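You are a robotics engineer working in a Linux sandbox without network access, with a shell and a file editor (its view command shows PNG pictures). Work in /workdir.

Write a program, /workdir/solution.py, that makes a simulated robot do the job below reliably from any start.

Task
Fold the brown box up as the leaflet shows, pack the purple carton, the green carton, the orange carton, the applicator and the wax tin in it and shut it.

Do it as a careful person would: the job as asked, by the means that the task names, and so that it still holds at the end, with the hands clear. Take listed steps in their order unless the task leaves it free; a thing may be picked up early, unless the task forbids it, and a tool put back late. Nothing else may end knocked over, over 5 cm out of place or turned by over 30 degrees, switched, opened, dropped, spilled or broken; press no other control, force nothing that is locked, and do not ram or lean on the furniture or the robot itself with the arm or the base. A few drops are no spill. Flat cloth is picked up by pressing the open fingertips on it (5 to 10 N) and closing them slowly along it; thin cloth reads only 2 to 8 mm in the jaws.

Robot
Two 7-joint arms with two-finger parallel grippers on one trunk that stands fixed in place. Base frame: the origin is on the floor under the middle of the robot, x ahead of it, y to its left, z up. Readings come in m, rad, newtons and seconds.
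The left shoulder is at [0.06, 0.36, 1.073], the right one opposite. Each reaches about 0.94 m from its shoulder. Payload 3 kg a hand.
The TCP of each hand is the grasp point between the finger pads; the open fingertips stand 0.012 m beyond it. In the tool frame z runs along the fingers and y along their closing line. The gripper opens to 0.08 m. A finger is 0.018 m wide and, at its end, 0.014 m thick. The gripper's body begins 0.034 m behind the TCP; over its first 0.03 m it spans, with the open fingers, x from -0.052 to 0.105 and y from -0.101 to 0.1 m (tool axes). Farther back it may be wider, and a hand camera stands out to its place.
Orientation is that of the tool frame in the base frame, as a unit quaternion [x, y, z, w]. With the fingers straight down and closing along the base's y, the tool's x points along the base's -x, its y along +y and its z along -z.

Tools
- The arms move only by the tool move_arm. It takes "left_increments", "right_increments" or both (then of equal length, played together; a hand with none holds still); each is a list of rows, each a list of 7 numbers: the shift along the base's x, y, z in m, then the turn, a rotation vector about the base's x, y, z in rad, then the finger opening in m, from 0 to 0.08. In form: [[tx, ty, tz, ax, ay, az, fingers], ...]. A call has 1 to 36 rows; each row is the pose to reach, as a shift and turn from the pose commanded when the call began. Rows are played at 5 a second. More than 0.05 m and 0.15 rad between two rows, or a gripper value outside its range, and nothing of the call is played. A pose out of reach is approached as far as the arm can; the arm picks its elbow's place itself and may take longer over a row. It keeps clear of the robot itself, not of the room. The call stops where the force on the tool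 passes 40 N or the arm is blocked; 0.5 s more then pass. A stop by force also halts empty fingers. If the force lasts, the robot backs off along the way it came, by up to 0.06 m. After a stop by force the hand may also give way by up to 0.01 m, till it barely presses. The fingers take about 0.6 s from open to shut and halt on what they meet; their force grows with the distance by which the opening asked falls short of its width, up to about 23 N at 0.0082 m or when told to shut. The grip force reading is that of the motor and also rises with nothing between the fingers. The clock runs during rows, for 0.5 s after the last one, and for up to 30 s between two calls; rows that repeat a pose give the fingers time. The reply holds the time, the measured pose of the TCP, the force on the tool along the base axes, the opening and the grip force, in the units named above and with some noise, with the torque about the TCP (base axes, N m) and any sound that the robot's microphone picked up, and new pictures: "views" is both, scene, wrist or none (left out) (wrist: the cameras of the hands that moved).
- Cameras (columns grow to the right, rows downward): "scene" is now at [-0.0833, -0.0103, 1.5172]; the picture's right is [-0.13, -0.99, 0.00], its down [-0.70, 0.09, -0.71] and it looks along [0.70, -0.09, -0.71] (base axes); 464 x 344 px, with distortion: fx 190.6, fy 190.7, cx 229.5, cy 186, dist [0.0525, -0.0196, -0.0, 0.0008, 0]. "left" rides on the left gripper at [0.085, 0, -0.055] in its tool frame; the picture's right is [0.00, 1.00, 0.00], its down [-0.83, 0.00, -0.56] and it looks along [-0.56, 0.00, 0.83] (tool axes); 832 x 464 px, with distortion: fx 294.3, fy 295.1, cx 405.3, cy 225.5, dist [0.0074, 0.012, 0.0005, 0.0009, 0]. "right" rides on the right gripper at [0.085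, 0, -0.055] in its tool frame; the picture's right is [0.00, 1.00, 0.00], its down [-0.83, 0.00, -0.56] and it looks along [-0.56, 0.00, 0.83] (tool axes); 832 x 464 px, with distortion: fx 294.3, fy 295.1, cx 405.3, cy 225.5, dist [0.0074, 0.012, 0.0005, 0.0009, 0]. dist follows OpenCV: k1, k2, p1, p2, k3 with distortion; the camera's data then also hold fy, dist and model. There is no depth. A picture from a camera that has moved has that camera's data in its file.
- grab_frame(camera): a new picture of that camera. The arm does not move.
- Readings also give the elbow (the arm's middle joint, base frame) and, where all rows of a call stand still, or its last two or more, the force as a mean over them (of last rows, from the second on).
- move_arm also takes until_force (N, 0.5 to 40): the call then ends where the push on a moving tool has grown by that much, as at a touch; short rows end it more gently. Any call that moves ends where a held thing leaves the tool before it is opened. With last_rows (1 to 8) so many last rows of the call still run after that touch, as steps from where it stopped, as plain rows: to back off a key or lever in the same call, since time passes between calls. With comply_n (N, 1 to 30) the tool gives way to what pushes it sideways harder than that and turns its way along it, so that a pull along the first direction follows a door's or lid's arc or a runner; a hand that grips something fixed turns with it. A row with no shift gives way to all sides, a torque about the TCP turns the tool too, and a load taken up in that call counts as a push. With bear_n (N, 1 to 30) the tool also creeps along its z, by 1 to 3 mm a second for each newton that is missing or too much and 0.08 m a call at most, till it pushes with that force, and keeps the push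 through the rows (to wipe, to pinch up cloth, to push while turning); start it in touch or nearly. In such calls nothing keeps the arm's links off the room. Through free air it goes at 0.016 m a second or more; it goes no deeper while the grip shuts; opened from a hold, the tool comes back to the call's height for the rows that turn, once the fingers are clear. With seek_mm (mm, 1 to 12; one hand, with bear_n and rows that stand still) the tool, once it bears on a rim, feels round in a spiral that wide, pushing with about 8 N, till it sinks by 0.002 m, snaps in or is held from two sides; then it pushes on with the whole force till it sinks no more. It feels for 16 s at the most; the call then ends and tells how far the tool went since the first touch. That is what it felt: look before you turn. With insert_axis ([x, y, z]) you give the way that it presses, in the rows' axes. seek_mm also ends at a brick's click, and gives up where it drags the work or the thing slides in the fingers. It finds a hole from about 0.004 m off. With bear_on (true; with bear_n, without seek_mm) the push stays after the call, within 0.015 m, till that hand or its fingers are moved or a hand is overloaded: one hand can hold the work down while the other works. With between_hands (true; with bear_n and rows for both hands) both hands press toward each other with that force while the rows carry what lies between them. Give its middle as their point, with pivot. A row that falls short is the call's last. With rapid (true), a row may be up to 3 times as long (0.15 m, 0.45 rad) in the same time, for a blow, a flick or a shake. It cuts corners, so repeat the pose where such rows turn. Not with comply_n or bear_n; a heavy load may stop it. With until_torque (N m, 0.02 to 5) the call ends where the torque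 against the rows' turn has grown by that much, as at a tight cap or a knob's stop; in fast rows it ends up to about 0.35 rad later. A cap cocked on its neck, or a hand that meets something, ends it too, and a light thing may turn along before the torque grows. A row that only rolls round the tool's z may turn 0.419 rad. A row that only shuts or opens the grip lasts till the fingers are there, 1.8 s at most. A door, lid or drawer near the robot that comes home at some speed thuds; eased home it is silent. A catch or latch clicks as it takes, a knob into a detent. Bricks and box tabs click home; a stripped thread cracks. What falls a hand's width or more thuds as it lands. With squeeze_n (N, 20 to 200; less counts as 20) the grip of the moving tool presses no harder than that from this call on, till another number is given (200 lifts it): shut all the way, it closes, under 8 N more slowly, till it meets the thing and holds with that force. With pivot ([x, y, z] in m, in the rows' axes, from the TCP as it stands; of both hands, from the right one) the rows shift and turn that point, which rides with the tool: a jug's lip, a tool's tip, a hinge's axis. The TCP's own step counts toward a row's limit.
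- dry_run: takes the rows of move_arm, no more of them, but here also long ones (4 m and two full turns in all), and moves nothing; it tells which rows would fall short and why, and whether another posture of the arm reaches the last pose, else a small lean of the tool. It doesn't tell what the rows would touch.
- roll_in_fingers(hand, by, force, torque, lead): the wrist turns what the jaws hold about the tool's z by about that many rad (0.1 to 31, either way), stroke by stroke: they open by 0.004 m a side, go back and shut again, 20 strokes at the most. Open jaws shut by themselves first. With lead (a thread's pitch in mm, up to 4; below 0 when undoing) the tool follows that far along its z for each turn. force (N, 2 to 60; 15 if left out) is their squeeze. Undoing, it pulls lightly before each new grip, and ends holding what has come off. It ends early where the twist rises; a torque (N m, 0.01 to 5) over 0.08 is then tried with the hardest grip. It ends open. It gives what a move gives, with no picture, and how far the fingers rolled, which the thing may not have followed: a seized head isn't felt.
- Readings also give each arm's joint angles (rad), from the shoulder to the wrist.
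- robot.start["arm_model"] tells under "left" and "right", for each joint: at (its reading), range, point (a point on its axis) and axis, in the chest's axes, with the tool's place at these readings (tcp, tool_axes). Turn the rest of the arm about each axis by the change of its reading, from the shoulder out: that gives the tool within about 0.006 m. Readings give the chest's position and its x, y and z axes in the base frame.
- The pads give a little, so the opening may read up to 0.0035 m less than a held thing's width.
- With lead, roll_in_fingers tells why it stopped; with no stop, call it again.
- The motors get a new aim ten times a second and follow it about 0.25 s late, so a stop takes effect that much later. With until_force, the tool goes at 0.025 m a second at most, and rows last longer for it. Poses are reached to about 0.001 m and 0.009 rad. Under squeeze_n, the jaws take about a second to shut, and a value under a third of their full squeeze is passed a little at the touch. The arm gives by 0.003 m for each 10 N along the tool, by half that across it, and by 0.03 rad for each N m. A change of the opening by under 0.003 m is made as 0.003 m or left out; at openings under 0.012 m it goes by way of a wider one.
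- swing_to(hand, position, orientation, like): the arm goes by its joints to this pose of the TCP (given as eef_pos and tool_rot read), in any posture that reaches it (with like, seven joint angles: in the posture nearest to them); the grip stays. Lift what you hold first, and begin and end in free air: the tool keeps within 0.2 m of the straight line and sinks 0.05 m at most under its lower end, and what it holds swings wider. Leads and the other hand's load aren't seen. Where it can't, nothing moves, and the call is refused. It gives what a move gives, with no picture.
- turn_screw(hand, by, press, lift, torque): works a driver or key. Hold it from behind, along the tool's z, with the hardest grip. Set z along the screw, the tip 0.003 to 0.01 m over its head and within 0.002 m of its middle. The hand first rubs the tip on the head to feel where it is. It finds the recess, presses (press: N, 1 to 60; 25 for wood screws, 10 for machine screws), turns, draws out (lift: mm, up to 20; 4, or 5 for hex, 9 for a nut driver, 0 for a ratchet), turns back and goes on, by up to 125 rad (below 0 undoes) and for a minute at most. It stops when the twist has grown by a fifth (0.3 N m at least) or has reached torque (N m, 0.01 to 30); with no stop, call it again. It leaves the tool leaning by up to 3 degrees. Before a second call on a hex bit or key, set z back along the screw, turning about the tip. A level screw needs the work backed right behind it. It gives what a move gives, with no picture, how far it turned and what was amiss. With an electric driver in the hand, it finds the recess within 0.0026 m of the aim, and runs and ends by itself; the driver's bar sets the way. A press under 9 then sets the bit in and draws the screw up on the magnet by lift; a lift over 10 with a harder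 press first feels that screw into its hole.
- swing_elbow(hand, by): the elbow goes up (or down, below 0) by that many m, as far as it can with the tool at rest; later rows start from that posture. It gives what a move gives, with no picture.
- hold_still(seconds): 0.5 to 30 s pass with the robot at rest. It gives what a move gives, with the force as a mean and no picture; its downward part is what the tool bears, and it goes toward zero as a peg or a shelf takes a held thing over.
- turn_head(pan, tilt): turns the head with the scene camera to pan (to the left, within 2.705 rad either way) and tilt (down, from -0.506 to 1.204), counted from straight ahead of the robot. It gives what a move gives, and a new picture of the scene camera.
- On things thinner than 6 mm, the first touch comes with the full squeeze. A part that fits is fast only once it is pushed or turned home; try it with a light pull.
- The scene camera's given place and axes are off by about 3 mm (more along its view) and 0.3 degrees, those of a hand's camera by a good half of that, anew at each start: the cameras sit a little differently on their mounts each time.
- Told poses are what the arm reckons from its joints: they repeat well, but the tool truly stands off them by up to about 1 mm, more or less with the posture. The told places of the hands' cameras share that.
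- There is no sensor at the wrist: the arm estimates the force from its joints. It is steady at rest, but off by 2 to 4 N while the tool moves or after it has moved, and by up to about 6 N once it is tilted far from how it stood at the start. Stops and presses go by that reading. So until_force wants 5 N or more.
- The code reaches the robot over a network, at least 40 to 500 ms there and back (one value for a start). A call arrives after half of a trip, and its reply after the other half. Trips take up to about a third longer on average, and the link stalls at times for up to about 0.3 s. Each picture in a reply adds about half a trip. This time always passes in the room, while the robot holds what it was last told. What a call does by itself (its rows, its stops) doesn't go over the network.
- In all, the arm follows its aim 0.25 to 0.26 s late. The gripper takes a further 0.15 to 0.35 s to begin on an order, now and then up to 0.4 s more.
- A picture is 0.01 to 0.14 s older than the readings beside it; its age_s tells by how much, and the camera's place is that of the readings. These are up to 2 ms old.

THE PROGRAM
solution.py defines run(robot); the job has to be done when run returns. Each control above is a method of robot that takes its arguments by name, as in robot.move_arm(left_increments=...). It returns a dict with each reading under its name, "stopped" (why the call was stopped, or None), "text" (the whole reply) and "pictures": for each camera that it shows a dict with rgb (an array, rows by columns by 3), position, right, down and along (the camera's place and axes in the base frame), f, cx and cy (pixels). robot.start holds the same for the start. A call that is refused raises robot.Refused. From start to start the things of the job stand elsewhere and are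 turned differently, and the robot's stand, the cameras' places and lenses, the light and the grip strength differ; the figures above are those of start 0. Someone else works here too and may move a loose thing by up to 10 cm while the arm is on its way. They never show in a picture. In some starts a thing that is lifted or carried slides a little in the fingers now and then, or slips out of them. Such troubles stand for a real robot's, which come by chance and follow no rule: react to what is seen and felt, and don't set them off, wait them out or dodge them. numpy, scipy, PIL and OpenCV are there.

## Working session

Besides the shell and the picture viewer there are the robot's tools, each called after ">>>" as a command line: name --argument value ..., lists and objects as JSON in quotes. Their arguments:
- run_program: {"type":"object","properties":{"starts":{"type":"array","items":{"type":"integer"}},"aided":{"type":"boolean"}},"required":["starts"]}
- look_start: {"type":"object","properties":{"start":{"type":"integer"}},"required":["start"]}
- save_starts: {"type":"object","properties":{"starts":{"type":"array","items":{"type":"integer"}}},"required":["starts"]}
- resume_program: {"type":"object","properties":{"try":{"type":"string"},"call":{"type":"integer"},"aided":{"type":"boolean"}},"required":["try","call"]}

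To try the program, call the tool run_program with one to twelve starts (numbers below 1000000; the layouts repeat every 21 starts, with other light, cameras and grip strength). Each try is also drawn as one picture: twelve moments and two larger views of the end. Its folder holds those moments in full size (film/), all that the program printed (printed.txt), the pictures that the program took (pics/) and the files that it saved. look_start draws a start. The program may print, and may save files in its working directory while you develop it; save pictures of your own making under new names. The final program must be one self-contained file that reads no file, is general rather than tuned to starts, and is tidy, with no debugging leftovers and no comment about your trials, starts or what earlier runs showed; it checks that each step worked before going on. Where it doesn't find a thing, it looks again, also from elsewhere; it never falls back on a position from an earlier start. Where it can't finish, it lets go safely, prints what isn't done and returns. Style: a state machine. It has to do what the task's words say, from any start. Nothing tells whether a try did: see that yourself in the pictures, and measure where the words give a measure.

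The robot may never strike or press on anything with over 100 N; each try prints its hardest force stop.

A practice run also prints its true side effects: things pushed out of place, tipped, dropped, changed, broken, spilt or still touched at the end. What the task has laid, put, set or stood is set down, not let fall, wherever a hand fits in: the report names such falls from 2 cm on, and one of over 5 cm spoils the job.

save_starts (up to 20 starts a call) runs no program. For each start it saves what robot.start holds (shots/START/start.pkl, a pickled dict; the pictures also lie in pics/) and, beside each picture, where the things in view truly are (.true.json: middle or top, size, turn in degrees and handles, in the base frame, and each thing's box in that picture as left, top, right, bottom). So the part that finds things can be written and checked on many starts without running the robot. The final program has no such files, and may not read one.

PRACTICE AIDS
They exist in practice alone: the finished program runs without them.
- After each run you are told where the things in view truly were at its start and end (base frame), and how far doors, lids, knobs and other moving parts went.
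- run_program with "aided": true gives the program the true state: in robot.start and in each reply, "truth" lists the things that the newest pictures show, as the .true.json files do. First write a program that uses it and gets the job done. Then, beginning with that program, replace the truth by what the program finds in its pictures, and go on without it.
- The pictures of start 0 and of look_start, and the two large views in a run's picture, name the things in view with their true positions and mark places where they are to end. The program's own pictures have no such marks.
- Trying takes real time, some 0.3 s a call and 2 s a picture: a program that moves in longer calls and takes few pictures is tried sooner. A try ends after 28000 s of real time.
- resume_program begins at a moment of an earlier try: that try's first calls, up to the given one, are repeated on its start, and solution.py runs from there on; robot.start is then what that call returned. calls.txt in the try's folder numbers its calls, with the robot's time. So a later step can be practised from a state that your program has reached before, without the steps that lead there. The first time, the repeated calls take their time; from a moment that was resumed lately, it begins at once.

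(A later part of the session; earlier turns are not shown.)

```bash
cd /workdir; ls; cat src/build.sh; cat tmp/pl.py; cat src/e_pack.py 2>/dev/null || ls src
```

```text
dev
keep
pics
runs
shots
solution.py
src
start0
tmp
#!/bin/bash
cd /workdir; if [ "$1" = final ]; then cat src/[a-f]_*.py > solution.py; else cat src/[a-f]_*.py src/z_dev.py $2 > solution.py; fi
python3 -c "import solution"
import sys; sys.path.insert(0,'/workdir')
from solution import *
import itertools
box=Box(.63,-.188,math.pi)
def G(n,x,y,z=3): return Good(n,box.point(x,y,z),90.,GOODS[n])
gr=Grasp(RIGHT,None,None,50,0,0.009)
for ay in (-34,-31,-29,-27,-24,-21):
    packed=[G('wax tin',-40,45),G('applicator',50,ay),G('orange carton',-2,-22)]
    f,_=plan_place(G('green carton',20,-170),gr,box,packed); print('applicator Y',ay,'-> green',box.local(f).round())
rng=np.random.default_rng(0); stacked=0; N=0
for order in list(itertools.permutations(GOODS))[::2]:
    packed=[]
    for n in order:
        f,_=plan_place(G(n,20,-170),gr,box,packed); l=box.local(f); stacked+=l[2]>5; N+=1
        packed.append(G(n,l[0]+rng.uniform(-3,3),l[1]+rng.uniform(-8,8)))
print('stacked',stacked,'of',N)


# ---------------------------------------------------------------------------- packing

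PLACES = {'purple carton': (-52, -25), 'green carton': (48, 44), 'orange carton': (-2, -22),
          'applicator': (50, -34), 'wax tin': (-40, 50)}
RELAY = (20, -170)      # where the left hand passes goods on to the right one
Grasp = collections.namedtuple('Grasp', 'hand tip turn opening pitch height')


def hand_outline(opening):
    """Points on the underside of a hand, from its fingertips in the tool's axes."""
    points = [(x, y, 47) for x in (-24, 0, 24) for y in np.linspace(-103, 103, 37)]
    points += [(x, y, up) for x, up in ((-52, 57), (70, 62), (89, 62), (108, 62)) for y in (-17, 17)]
    points += [(x, s * (opening / 2 + y), up) for x in (-9, 9) for s in (-1, 1)
               for y, up in ((0, 0), (7, 0), (14, 0), (20, 24), (26, 32))]
    return np.array(points) * [0.001, 0.001, -0.001]


def height_under(points, box, goods):
    """The height of the box's walls or of the goods under the points."""
    x, y, _ = np.moveaxis((points - box.origin) @ box.turn.as_matrix() * 1000, -1, 0)
    within, around = (np.abs(x) < 98) & (np.abs(y) < 81), (np.abs(x) < 105) & (y > -95) & (y < 95)
    heights = np.where(around & ~within, TABLE + 0.055, TABLE + CARD / 1000)
    for good in goods:
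        local = (points - good.foot) @ turn_about(UP, good.yaw).as_matrix() * 1000
        over = (np.abs(local[..., :2]) < np.array(good.size[:2]) / 2 + 1.5).all(-1)
        heights = np.maximum(heights, over * (good.foot[2] + good.size[2] / 1000))
    return heights


def tray_rim(tray):
    """The four sides of the tray's rim, with a margin, as things to keep clear of."""
    corners = cv2.boxPoints(cv2.minAreaRect(np.float32(tray)))
    return [Good('rim', np.array([*(a + b) / 2, TABLE]), atand(*(b - a)[::-1]), (1000 * np.linalg.norm(b - a), 18, 10))
            for a, b in zip(corners, np.roll(corners, 1, 0))]


def plan_grasp(hand, good, box, others):
    """The plainest grasp across the good that is in reach and clear of the rest, or None.

    The right hand grasps from straight above, as it must in the box. The left one may lean.
    """
    if hand == RIGHT and good.foot[1] > 0.07:
        return None
    leans, round_good = hand == LEFT, good.name == TIN
    if round_good:
        yaws = [(yaw, 0) for yaw in range(0, 360, 15)]
    else:
        skews = (0, -15, 15, -30, 30, -40, 40) if leans else (0,)
        yaws = [(good.yaw + end + skew, skew) for end in (0, 180) for skew in skews]
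    options = []
    for yaw, skew in yaws:
        twist = abs(wrap(math.radians(yaw + 180) - WRIST_MIDDLE[hand]))
        options += [(pitch + 2 * abs(roll) + height + 0.6 * abs(skew) + 4 * twist, yaw, skew, pitch, roll, height)
                    for pitch in (range(0, 46, 5) if leans else [0])
                    for roll in (range(-15, 16, 3) if leans and not round_good else [0])
                    for height in range(9, good.size[2] - 4, 3) if twist < 2.6]
    for _, yaw, skew, pitch, roll, height in sorted(options):
        turn = (Rot.from_euler('ZY', [yaw, -pitch], degrees=True) * tool_turn(-UP, [1, 0, 0])
                * Rot.from_euler('x', roll, degrees=True))
        tip = good.foot + UP * height / 1000 + turn.apply(UP * 0.004 * sind(pitch))
        opening = good.size[1] / cosd(skew) + 18 * abs(tand(skew)) + 14
        if stretch(hand, tip, turn) < REACH + 0.002:
            points = tip + turn.apply(np.vstack([hand_outline(opening), hand_outline(good.size[1])]))
            if (points[:, 2] - np.maximum(height_under(points, box, others), good.foot[2])).min() > 0.002:
                return Grasp(hand, tip, turn, min(opening, 80), pitch, tip[2] - good.foot[2])
    return None


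def plan_place(good, grasp, box, packed):
    """The free spot in the box nearest to the good's own place; if none is free, one on top of others."""
    length, width, height = good.size
    turn = tool_turn(-UP, box.way(0, 1, 0))
    spots = np.array(PLACES[good.name]) + np.mgrid[-120:121:3, -90:91:2].reshape(2, -1).T
    spots = spots[(np.abs(spots - [0, 4]) < [88 - width / 2, 80 - length / 2]).all(1)]     # leaves the flap room
    feet = box.origin + box.turn.apply(np.column_stack([spots, np.zeros(len(spots))])) / 1000
    sole = np.mgrid[-0.5:0.5:5j, -0.5:0.5:9j, 0:1].reshape(3, -1).T * [width, length, 0] / 1000
    under = height_under(feet[:, None] + box.turn.apply(sole), box, packed)
    feet[:, 2] = under.max(1)
    hand = feet[:, None] + UP * grasp.height + turn.apply(hand_outline(width + 6))
    borne = (under > feet[:, 2:] - 0.003).mean(1)
    clear = (hand[..., 2] - height_under(hand, box, packed)).min(1) > 0
    cost = (np.linalg.norm(spots - PLACES[good.name], axis=1) + 300 * (feet[:, 2] > TABLE + 0.005) + 500 * (1 - borne)
            + 1000 * ~clear + 2000 * (feet[:, 2] + height / 1000 > TABLE + 0.052))
    return feet[np.argmin(cost)], turn


class Packer:
    """Picks goods up and sets them down."""

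    def __init__(self, arms, eyes):
        self.arms, self.eyes = arms, eyes

    def approach(self, good, grasp, box, others):
        """Looks at the good from close by. Gives it with the grasp for where it lies now."""
        hand = grasp.hand
        self.arms.park(OTHER[hand])
        for _ in range(3):
            self.arms.travel(hand, grasp.tip - grasp.turn.apply(UP * 0.07), grasp.turn, 80)
            seen = self.eyes.find_good(good.name, [self.eyes.view(hand)], box, good.foot)
            grasp = seen and plan_grasp(hand, seen, box, others)
            if not grasp:
                break
            if np.linalg.norm(seen.foot - good.foot) < 0.012:
                return seen, grasp
            good = seen
        raise Setback(f'the {good.name} is not where it was')

    def pick(self, good, grasp):
        arms, hand, back = self.arms, grasp.hand, -grasp.turn.apply(UP)
        arms.must(hand, *[(grasp.tip + back * 0.045, grasp.turn, grasp.opening)] * 3)
        if not arms.move(hand, (grasp.tip, grasp.turn), step=0.004, until_force=10):
            raise Setback(f'the fingers met something beside the {good.name}')
        arms.set_jaws(hand, 0)
        if not 0.5 * good.size[1] < arms.gap(hand) < good.size[1] + 8:
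            raise Setback(f'the {good.name} is not between the fingers')
        self.carry(good, hand, (grasp.tip + back * 0.03, grasp.turn), step=0.01)

    def carry(self, good, hand, *waypoints, **options):
        """Moves with the good, and on if it slides in the fingers. Tells whether it arrived."""
        for _ in range(3):
            arrived = self.arms.move(hand, *waypoints, laden=True, **options)
            if self.arms.gap(hand) < 0.4 * good.size[1]:
                raise Setback(f'the {good.name} slipped out')
            if arrived:
                return True
            waypoints = waypoints[-1:]
        return False

    def put(self, good, grasp, foot, turn, over, room=12, slack=0.012):
        """Carries the good so high over the table and lowers it until it touches down.

        If that is more than the slack too early, the good stays in the hand. Tells whether it was set down.
        """
        arms, hand, tip = self.arms, grasp.hand, foot + UP * grasp.height
        here, here_turn = arms.aim[hand]
        height = max(TABLE + over + grasp.height, here[2])
        if not (self.carry(good, hand, (np.array([*here[:2], height]), here_turn))
                and self.carry(good, hand, (np.array([*tip[:2], height]), turn), step=0.03)):
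            return False
        arms.move(hand, (tip - UP * 0.003, turn), step=0.003, laden=True, until_force=7)
        if arms.gap(hand) > 0.4 * good.size[1] and arms.tip(hand)[2] > tip[2] + slack:
            self.carry(good, hand, (np.array([*tip[:2], height]), turn), step=0.02)
            return False
        tip = arms.tip(hand)
        arms.must(hand, *[(tip, turn, good.size[1] + room)] * 4, (tip - turn.apply(UP * 0.03), turn),
                  (tip + UP * 0.11, turn), step=0.02)
        return True

    def pack(self, good, grasp, box, others):
        """The right hand puts the good in the box, the left one where the right can take it."""
        good, grasp = self.approach(good, grasp, box, others)
        self.pick(good, grasp)
        if grasp.hand == RIGHT and self.put(good, grasp, *plan_place(good, grasp, box, others), 0.074, 6):
            return
        ahead = -1 if grasp.hand == LEFT and grasp.pitch <= 10 else 1
        turn = tool_turn(box.way(0, ahead * sind(grasp.pitch), -cosd(grasp.pitch)), box.way(0, ahead, 0))
        for x in (0, 55, -55):
            if self.put(good, grasp, box.point(RELAY[0] + x, RELAY[1], 0), turn, 0.045):
                return
        self.put(good, grasp, grasp.tip - UP * grasp.height, grasp.turn, 0.045, slack=0.05)
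        raise Setback(f'no room to set the {good.name} down')
```

```bash
cd /workdir; sed -n 1,140p src/a_geometry.py
```

```text
"""Folds a mailer box from its flat blank, packs five goods in it and shuts it.

The job is a state machine (class Job). Each state makes one move (class Hands), looks at the
outcome through the wrist cameras (class Eyes) and picks the next state from what it sees.

Places in the room are in metres. Places on the box are in millimetres, in its own axes: X points
to the side wall nearest the robot, Y to the lid, Z up. Angles are in degrees unless noted.
"""
import collections
import contextlib
import enum
import functools
import math
import re

import cv2
import numpy as np
from scipy.spatial.transform import Rotation as Rot

LEFT, RIGHT = 'left', 'right'
OTHER = {LEFT: RIGHT, RIGHT: LEFT}
UP = np.array([0.0, 0.0, 1.0])
TABLE = 0.74        # height of the table top
TIP = 0.012         # from the TCP to the fingertips
CARD = 3.0          # thickness of the card, mm
FLAT = 3.8          # a panel folded less than this lies on the table
REACH = 0.712       # longest usable stretch of an arm
SHOULDER = {LEFT: np.array([0.06, 0.36, 1.073]), RIGHT: np.array([0.06, -0.36, 1.073])}
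WRIST_MIDDLE = {LEFT: -1.45, RIGHT: 1.3}    # middle of each hand's range of turn, rad


class Setback(Exception):
    """A move or a look went wrong; the state may be tried again."""


# ---------------------------------------------------------------------------- geometry

def sind(angle):
    return math.sin(math.radians(angle))


def cosd(angle):
    return math.cos(math.radians(angle))


def tand(angle):
    return math.tan(math.radians(angle))


def atand(y, x):
    return math.degrees(math.atan2(y, x))


def wrap(angle, period=2 * math.pi):
    return (angle + period / 2) % period - period / 2


def unit(v):
    return np.asarray(v, float) / np.linalg.norm(v)


def turn_about(axis, angle):
    return Rot.from_rotvec(np.asarray(axis, float) * math.radians(angle))


def tool_turn(fingers, camera):
    """Orientation with the fingers along one direction and the hand's camera towards another."""
    z = unit(fingers)
    y = unit(np.cross(z, camera))
    return Rot.from_matrix(np.column_stack([np.cross(y, z), y, z]))


def stretch(hand, tip, turn):
    """How far the arm must stretch to put its fingertips at this pose."""
    z = turn.apply(UP)
    span = tip - 0.219 * z - SHOULDER[hand]
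    along = span @ z
    return math.hypot(along, np.linalg.norm(span - along * z) - 0.088)


def hand_yaw(hand, turn):
    """The hand's turn about the vertical, unwrapped to the range of its wrist, rad."""
    back, z = turn.apply([-1, 0, 0]), turn.apply(UP)
    axis = np.cross(z, -UP)
    if np.linalg.norm(axis) > 1e-6:
        back = Rot.from_rotvec(unit(axis) * math.atan2(np.linalg.norm(axis), -z[2])).apply(back)
    return WRIST_MIDDLE[hand] + wrap(math.atan2(back[1], back[0]) - WRIST_MIDDLE[hand])


def leaned(pose, axis, angle, pivot=0.0):
    """The pose tilted about an axis through the point that lies pivot above the fingertips."""
    tilt = turn_about(axis, angle)
    return (pose[0] + UP * pivot - tilt.apply(UP * pivot), tilt * pose[1], *pose[2:])


def lean_needed(hand, poses, axis, pivot=0.0):
    """The least tilt that brings all these poses within reach."""
    for angle in range(40):
        if all(stretch(hand, *leaned(p, axis, angle, pivot)[:2]) <= REACH for p in poses):
            break
    return angle


# ---------------------------------------------------------------------------- the box

Panel = collections.namedtuple('Panel', 'parent hinge outward outline')


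def mirrored(half):
    return half + [(-x, y) for x, y in reversed(half)]


def blank_panels():
    """The panels as they lie in the flat blank. Each outline begins and ends at the hinge."""
    panels = {
        'base': Panel(None, (0, 0), (0, 0), mirrored([(101.5, -91.5), (101.5, 91.5)])),
        'front': Panel('base', (0, -91.5), (0, -1), mirrored([(103, -91.5), (103, -144.5)])),
        'ridge': Panel('front', (0, -144.5), (0, -1), mirrored([(98.6, -144.5), (98.6, -151.5)])),
        'inner': Panel('ridge', (0, -151.5), (0, -1), mirrored(
            [(98.6, -151.5), (96, -202.7), (74, -202.7), (73, -205.7), (42, -205.7), (41, -202.7)])),
        'back': Panel('base', (0, 91.5), (0, 1), mirrored([(101.5, 91.5), (101.5, 144.5)])),
        'lid': Panel('back', (0, 144.5), (0, 1), mirrored([(97, 144.5), (97, 317)])),
        'flap': Panel('lid', (0, 317), (0, 1), mirrored([(93, 317), (81, 362)])),
    }
    side = [(101.5, -88.5), (154.5, -88.5), (154.5, 88.5), (101.5, 88.5)]
    ear = [(104.5, 88.5), (104.5, 148.5), (142.5, 148.5), (152.5, 128.5), (152.5, 88.5)]
    wing = [(97, 151.5), (108, 154), (120, 163), (133, 181.5), (142, 200), (142, 294.5), (97, 310.5)]
    for name, sx in (('near', 1), ('far', -1)):
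        panels[f'{name} side'] = Panel('base', (sx * 101.5, 0), (sx, 0), [(sx * x, y) for x, y in side])
        panels[f'{name} wing'] = Panel('lid', (sx * 97, 255), (sx, 0), [(sx * x, y) for x, y in wing])
        for end, sy in (('front', -1), ('back', 1)):
            panels[f'{name} {end} ear'] = Panel(
                f'{name} side', (sx * 128, sy * 88.5), (0, sy), [(sx * x, sy * y) for x, y in ear])
    return panels


PANELS = blank_panels()
HINGED = list(PANELS)[1:]
SIDES = ['near side', 'far side']
FRONT_EARS = ['far front ear', 'near front ear']
```

```bash
cd /workdir; cat src/f_job.py; ls runs | tail -5; ls runs/100* | head -40
```

```text
# ---------------------------------------------------------------------------- the job

class State(enum.Enum):
    SURVEY = 'find the blank'
    SIDES = 'fold the sides up'
    EARS = 'fold the ears in'
    INNER = 'raise the inner wall'
    FRONT = 'raise the front wall'
    LOCK = 'lock the front wall with its tabs'
    FLAP = "fold the lid's flap"
    WINGS = "fold the lid's wings"
    BACK = 'raise the back wall'
    PACK = 'pack the goods'
    SHUT = 'shut the lid'
    DONE = 'done'


class Job:
    """The state machine. Each state's method makes at most one move and gives the next state.

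    After each move the box is looked at, and the state judges the outcome from what is seen.
    """

    VISITS = {State.SURVEY: 4, State.SIDES: 50, State.EARS: 20, State.INNER: 40, State.FRONT: 12, State.LOCK: 10,
              State.FLAP: 40, State.WINGS: 40, State.BACK: 16, State.PACK: 40, State.SHUT: 10}

    def __init__(self, robot):
        self.arms = Arms(robot)
        self.hands = Hands(self.arms)
        self.eyes = Eyes(self.arms)
        self.packer = Packer(self.arms, self.eyes)
        self.state = State.SURVEY
        self.box = None
        self.due = None         # the look that the last move calls for
        self.strokes = collections.Counter()    # how often each choice of strokes has come up for a panel
        self.packed = []        # the goods that were last seen in the box
        self.pressed = False    # whether the lid has been pressed home since it was last swung

    def run(self):
        visits, trouble = collections.Counter(), ''
        while self.state is not State.DONE and visits[self.state] < self.VISITS[self.state]:
            visits[self.state] += 1
            try:
                if trouble:
                    trouble = ''
                    self.withdraw()
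                if self.due:
                    self.box, self.due = self.eyes.look(self.box, *self.due), None
                self.state = getattr(self, self.state.name.lower())()
            except Setback as setback:
                trouble = f' ({setback})'
        self.withdraw()
        if self.state is not State.DONE:
            left = list(State)[list(State).index(self.state):-1]
            print(f'Could not {self.state.value}{trouble}. Not done: ' + '; '.join(state.value for state in left) + '.')

    def withdraw(self):
        """Lets go and parks both hands, as far as they can."""
        for step in (self.hands.retreat, lambda: self.arms.park(LEFT), lambda: self.arms.park(RIGHT)):
            with contextlib.suppress(Setback):
                step()

    def expect(self, focus, *moved):
        """Notes which panels the coming move will fold, and the Y at which to look afterwards."""
        self.due = focus, moved

    def fold_of(self, name):
        return self.box.folds[name]

    # ---- keeping the box where the hands can work on it

    def workplace(self, front, rear):
        """The place by the table's edge with that many mm free towards the tray and the towel."""
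        room = self.eyes.room
        x = room.edge + (0.11 if room.edge < 0.545 else 0.10)
        tray, towel = (p[np.abs(p[:, 0] - x) < 0.11, 1] for p in (room.tray, room.towel))
        y = max(-0.19, towel.max(initial=-1) + rear / 1000)
        return Box(x, min(y, tray.min(initial=1) - front / 1000), math.pi, self.box.folds)

    def bring_to(self, goal, focus, inward=25, sideways=20, askew=6):
        """Carries the box to the goal if it has strayed too far. Tells whether it did."""
        off = goal.local(self.box.origin)
        if abs(off[0]) < inward and abs(off[1]) < sideways and abs(math.degrees(wrap(self.box.yaw - goal.yaw))) < askew:
            return False
        self.expect(focus)
        self.hands.carry(self.box, goal)
        self.box = goal
        return True

    def bend_on(self, name, focus, most):
        """The next stroke on a panel, chosen by how far it stands up. If one fails, another gets its turn."""
        crease, hands = Crease(self.box, name, most=most, table_edge=self.eyes.room.edge), self.hands
        if crease.overhangs and crease.fold < 28:
            strokes = hands.bend,
        else:
            strokes = next(strokes for below, *strokes in (
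                (FLAT, hands.pry), (11, hands.pry, hands.bend), (20, hands.bend, hands.bend, hands.pry),
                (28, hands.bend, hands.bend, hands.turn_up), (60, hands.turn_up, hands.bend), (180, hands.overfold))
                if crease.fold < below)
        tried = self.strokes[(name, *strokes)]
        self.strokes[(name, *strokes)] += 1
        self.expect(focus, name)
        strokes[tried % len(strokes)](crease)

    def fold_held(self, move, name, most):
        """One hand holds the sheet down while the other makes the move."""
        hold = HOLDS[name]
        worker = OTHER[hold.hand]
        self.expect(0, name)
        self.arms.park(worker)
        self.hands.press_sheet(self.box, hold)
        move(worker, self.box, name, most)
        self.arms.park(worker)
        self.hands.stop_pressing(hold.hand)

    # ---- the states

    def survey(self):
        self.box = self.eyes.survey()
        self.expect(0)
        return State.SIDES

    def sides(self):
        if self.fold_of('near side') > 52 and self.bring_to(self.workplace(230, 385), 0):
            return State.SIDES
        for side in SIDES:
            if self.fold_of(side) < 19:
                self.bend_on(side, 0, 66)
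            elif self.fold_of(side) < 79:
                self.fold_held(self.hands.push_side, side, 147)
            else:
                continue
            return State.SIDES
        return State.EARS

    def ears(self):
        for ear in BACK_EARS + FRONT_EARS:
            least, most = (40, 105) if ear in BACK_EARS else (72, 138)
            if self.fold_of(ear) < least:
                if not self.bring_to(self.workplace(230, 385), 0, 12, 12, 4):
                    self.fold_held(self.hands.sweep_ear, ear, most)
                return State.EARS
        return State.INNER

    def inner(self):
        if Crease(self.box, 'ridge').fold >= 50:
            return State.FRONT
        if not self.bring_to(self.workplace(230, 385), -70):
            self.bend_on('ridge', -70, 130)
        return State.INNER

    def front(self):
        if self.fold_of('front') > 20:
            return State.LOCK
        if not self.bring_to(self.workplace(200, 385), -70, 12, 12, 4):
            self.expect(-70, 'front', 'ridge')
            self.hands.press_back_ears(self.box)
            self.hands.pull_front(self.box)
            self.hands.stop_pressing(RIGHT)
        return State.FRONT

    def lock(self):
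        if self.hands.clicked and self.fold_of('front') > 80:
            self.expect(150)
            self.box.folds.update(ridge=90.0, inner=90.0)
            if self.hands.press_ridge(self.box) < 57.5:
                return State.FLAP
            self.hands.clicked = False
            return State.LOCK
        self.expect(-70, 'front', 'ridge', 'inner', *BACK_EARS)
        self.hands.roll_front(self.box)
        self.box.folds.update(dict.fromkeys(['front', 'ridge', 'inner', *SIDES, *FRONT_EARS], 90.0))
        return State.LOCK

    def flap(self):
        if self.fold_of('flap') >= 99:
            return State.WINGS
        if not self.bring_to(self.workplace(130, 460), 220):
            self.bend_on('flap', 220, 178)
        return State.FLAP

    def wings(self):
        for wing in WINGS:
            if self.fold_of(wing) < 48:
                if not self.bring_to(self.workplace(130, 460), 220, 20, 50):
                    self.bend_on(wing, 220, 93)
                return State.WINGS
        return State.BACK

    def back(self):
        slope = self.fold_of('back') + self.fold_of('lid')
        if slope > 24:
            self.expect(-50)
            return State.PACK
        if self.bring_to(self.workplace(215, 350), 150, 12, 12, 4):
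            return State.BACK
        lacking = [ear for ear in BACK_EARS if self.fold_of(ear) < 76]
        self.expect(100, *lacking or ['back', 'lid'])
        self.arms.park(RIGHT)
        self.hands.grip_near_side(self.box, -30, 18)
        for ear in lacking:
            self.hands.tuck_ear(self.box, ear)
        if not lacking and slope < 9:
            self.hands.lift_lid(self.box)
        elif not lacking:
            self.hands.raise_back(self.box)
        self.hands.release_near_side()
        return State.BACK

    def pack(self):
        self.expect(-50)
        goods = self.eyes.find_goods(self.box, self.packed)
        self.packed = [good for good in goods if self.box.holds(good.foot)]
        loose = [good for good in goods if not self.box.holds(good.foot)]
        if not loose:
            self.expect(100)
            return State.SHUT
        loose.sort(key=lambda good: np.linalg.norm(good.foot - self.box.point(*RELAY, 0)))
        for hand in (RIGHT, LEFT):
            for good in loose:
                others = [other for other in goods if other is not good] + tray_rim(self.eyes.room.tray)
                grasp = plan_grasp(hand, good, self.box, others)
                if grasp:
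                    self.packer.pack(good, grasp, self.box, others)
                    return State.PACK
        raise Setback(f'the {loose[0].name} is out of reach')

    def shut(self):
        gape = 180 - self.fold_of('back') - self.fold_of('lid')
        self.expect(0, 'back', 'lid')
        if gape < 6 and self.pressed:
            if len(self.eyes.goods_showing(self.box)) > 1:
                self.box.folds.update(back=45.0, lid=25.0)
                self.pressed = False
                raise Setback('the goods still show')
            return State.DONE
        self.pressed = False
        if gape < 25:
            self.pressed = self.hands.press_lid(self.box) < 55.2
            self.box.folds.update(back=90.0, lid=90.0 if self.pressed else 75.0)
        elif (slope := self.hands.shut_lid(self.box)) > 160:
            self.box.folds.update(dict.fromkeys(['back', *WINGS, *BACK_EARS], 90.0), lid=slope - 90)
        else:
            self.box.folds.update(back=60.0, lid=25.0)
        return State.SHUT


def run(robot):
    Job(robot).run()
100_start38
100_start45
100_start46
100_start49
100_start63
runs/100_start20:
calls.txt
film
film.png
pics
printed.txt
solution.py

runs/100_start27:
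calls.txt
film
film.png
pics
printed.txt
solution.py

runs/100_start31:
calls.txt
film
film.png
pics
printed.txt
solution.py

runs/100_start33:
calls.txt
film
film.png
pics
printed.txt
solution.py

runs/100_start37:
calls.txt
film
film.png
pics
printed.txt
solution.py
```

```bash
cd /workdir; python3 - <<'E'
import re
p='src/e_pack.py'; s=open(p).read()
s=s.replace("within, around = (np.abs(x) < 98) & (np.abs(y) < 81), (np.abs(x) < 105) & (y > -95) & (y < 95)",
"within, around = (np.abs(x) < 98) & (y > -81) & (y < 86), (np.abs(x) < 105) & (np.abs(y) < 95)")
open(p,'w').write(s)
E
src/build.sh final; python3 tmp/pl.py; grep -n "def find_goods" -A45 src/c_eyes.py; grep -n "def holds" -A6 src/a_geometry.py
```

```text
applicator Y -34 -> green [48. 44.  3.]
applicator Y -31 -> green [48. 44.  3.]
applicator Y -29 -> green [48. 44.  3.]
applicator Y -27 -> green [48. 46.  3.]
applicator Y -24 -> green [48. 48.  3.]
applicator Y -21 -> green [ 45. -20.  25.]
stacked 0 of 300
524:    def find_goods(self, box, packed):
525-        """All the goods, in the latest views of the box or else in new ones of the tray.
526-
527-        A good that was seen packed is still there if another one now hides it.
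528-        """
529-        goods = {name: self.find_good(name, self.views, box) for name in GOODS}
530-        seen = [good.foot for good in goods.values() if good]
531-        for good in packed:
532-            if not goods[good.name] and any(np.linalg.norm(foot - good.foot) < 0.03 for foot in seen):
533-                goods[good.name] = good
534-        x, y = self.room.tray.mean(0)
535-        for position in ((x - 0.1, y), (x - 0.2, y - 0.15), (x - 0.15, y + 0.12), None):
536-            missing = [name for name, good in goods.items() if good is None]
537-            if not missing:
538-                return list(goods.values())
539-            if position is None:
540-                raise Setback(f'the {missing[0]} is not in sight')
541-            self.arms.park(RIGHT)
542-            view = self.view_from(LEFT, np.array([*position, TABLE + 0.28]), self.AHEAD, 22)
543-            goods.update({name: self.find_good(name, [view], box) for name in missing})
163:    def holds(self, point):
164-        """Whether the point lies over the box's floor."""
165-        x, y, _ = self.local(point)
166-        return abs(x) < 100 and abs(y) < 88
167-
168-    def lid_point(self, back, lid, x, along, below=0.0):
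169-        """A point of the lid, given the folds of the back wall and of the lid."""
```

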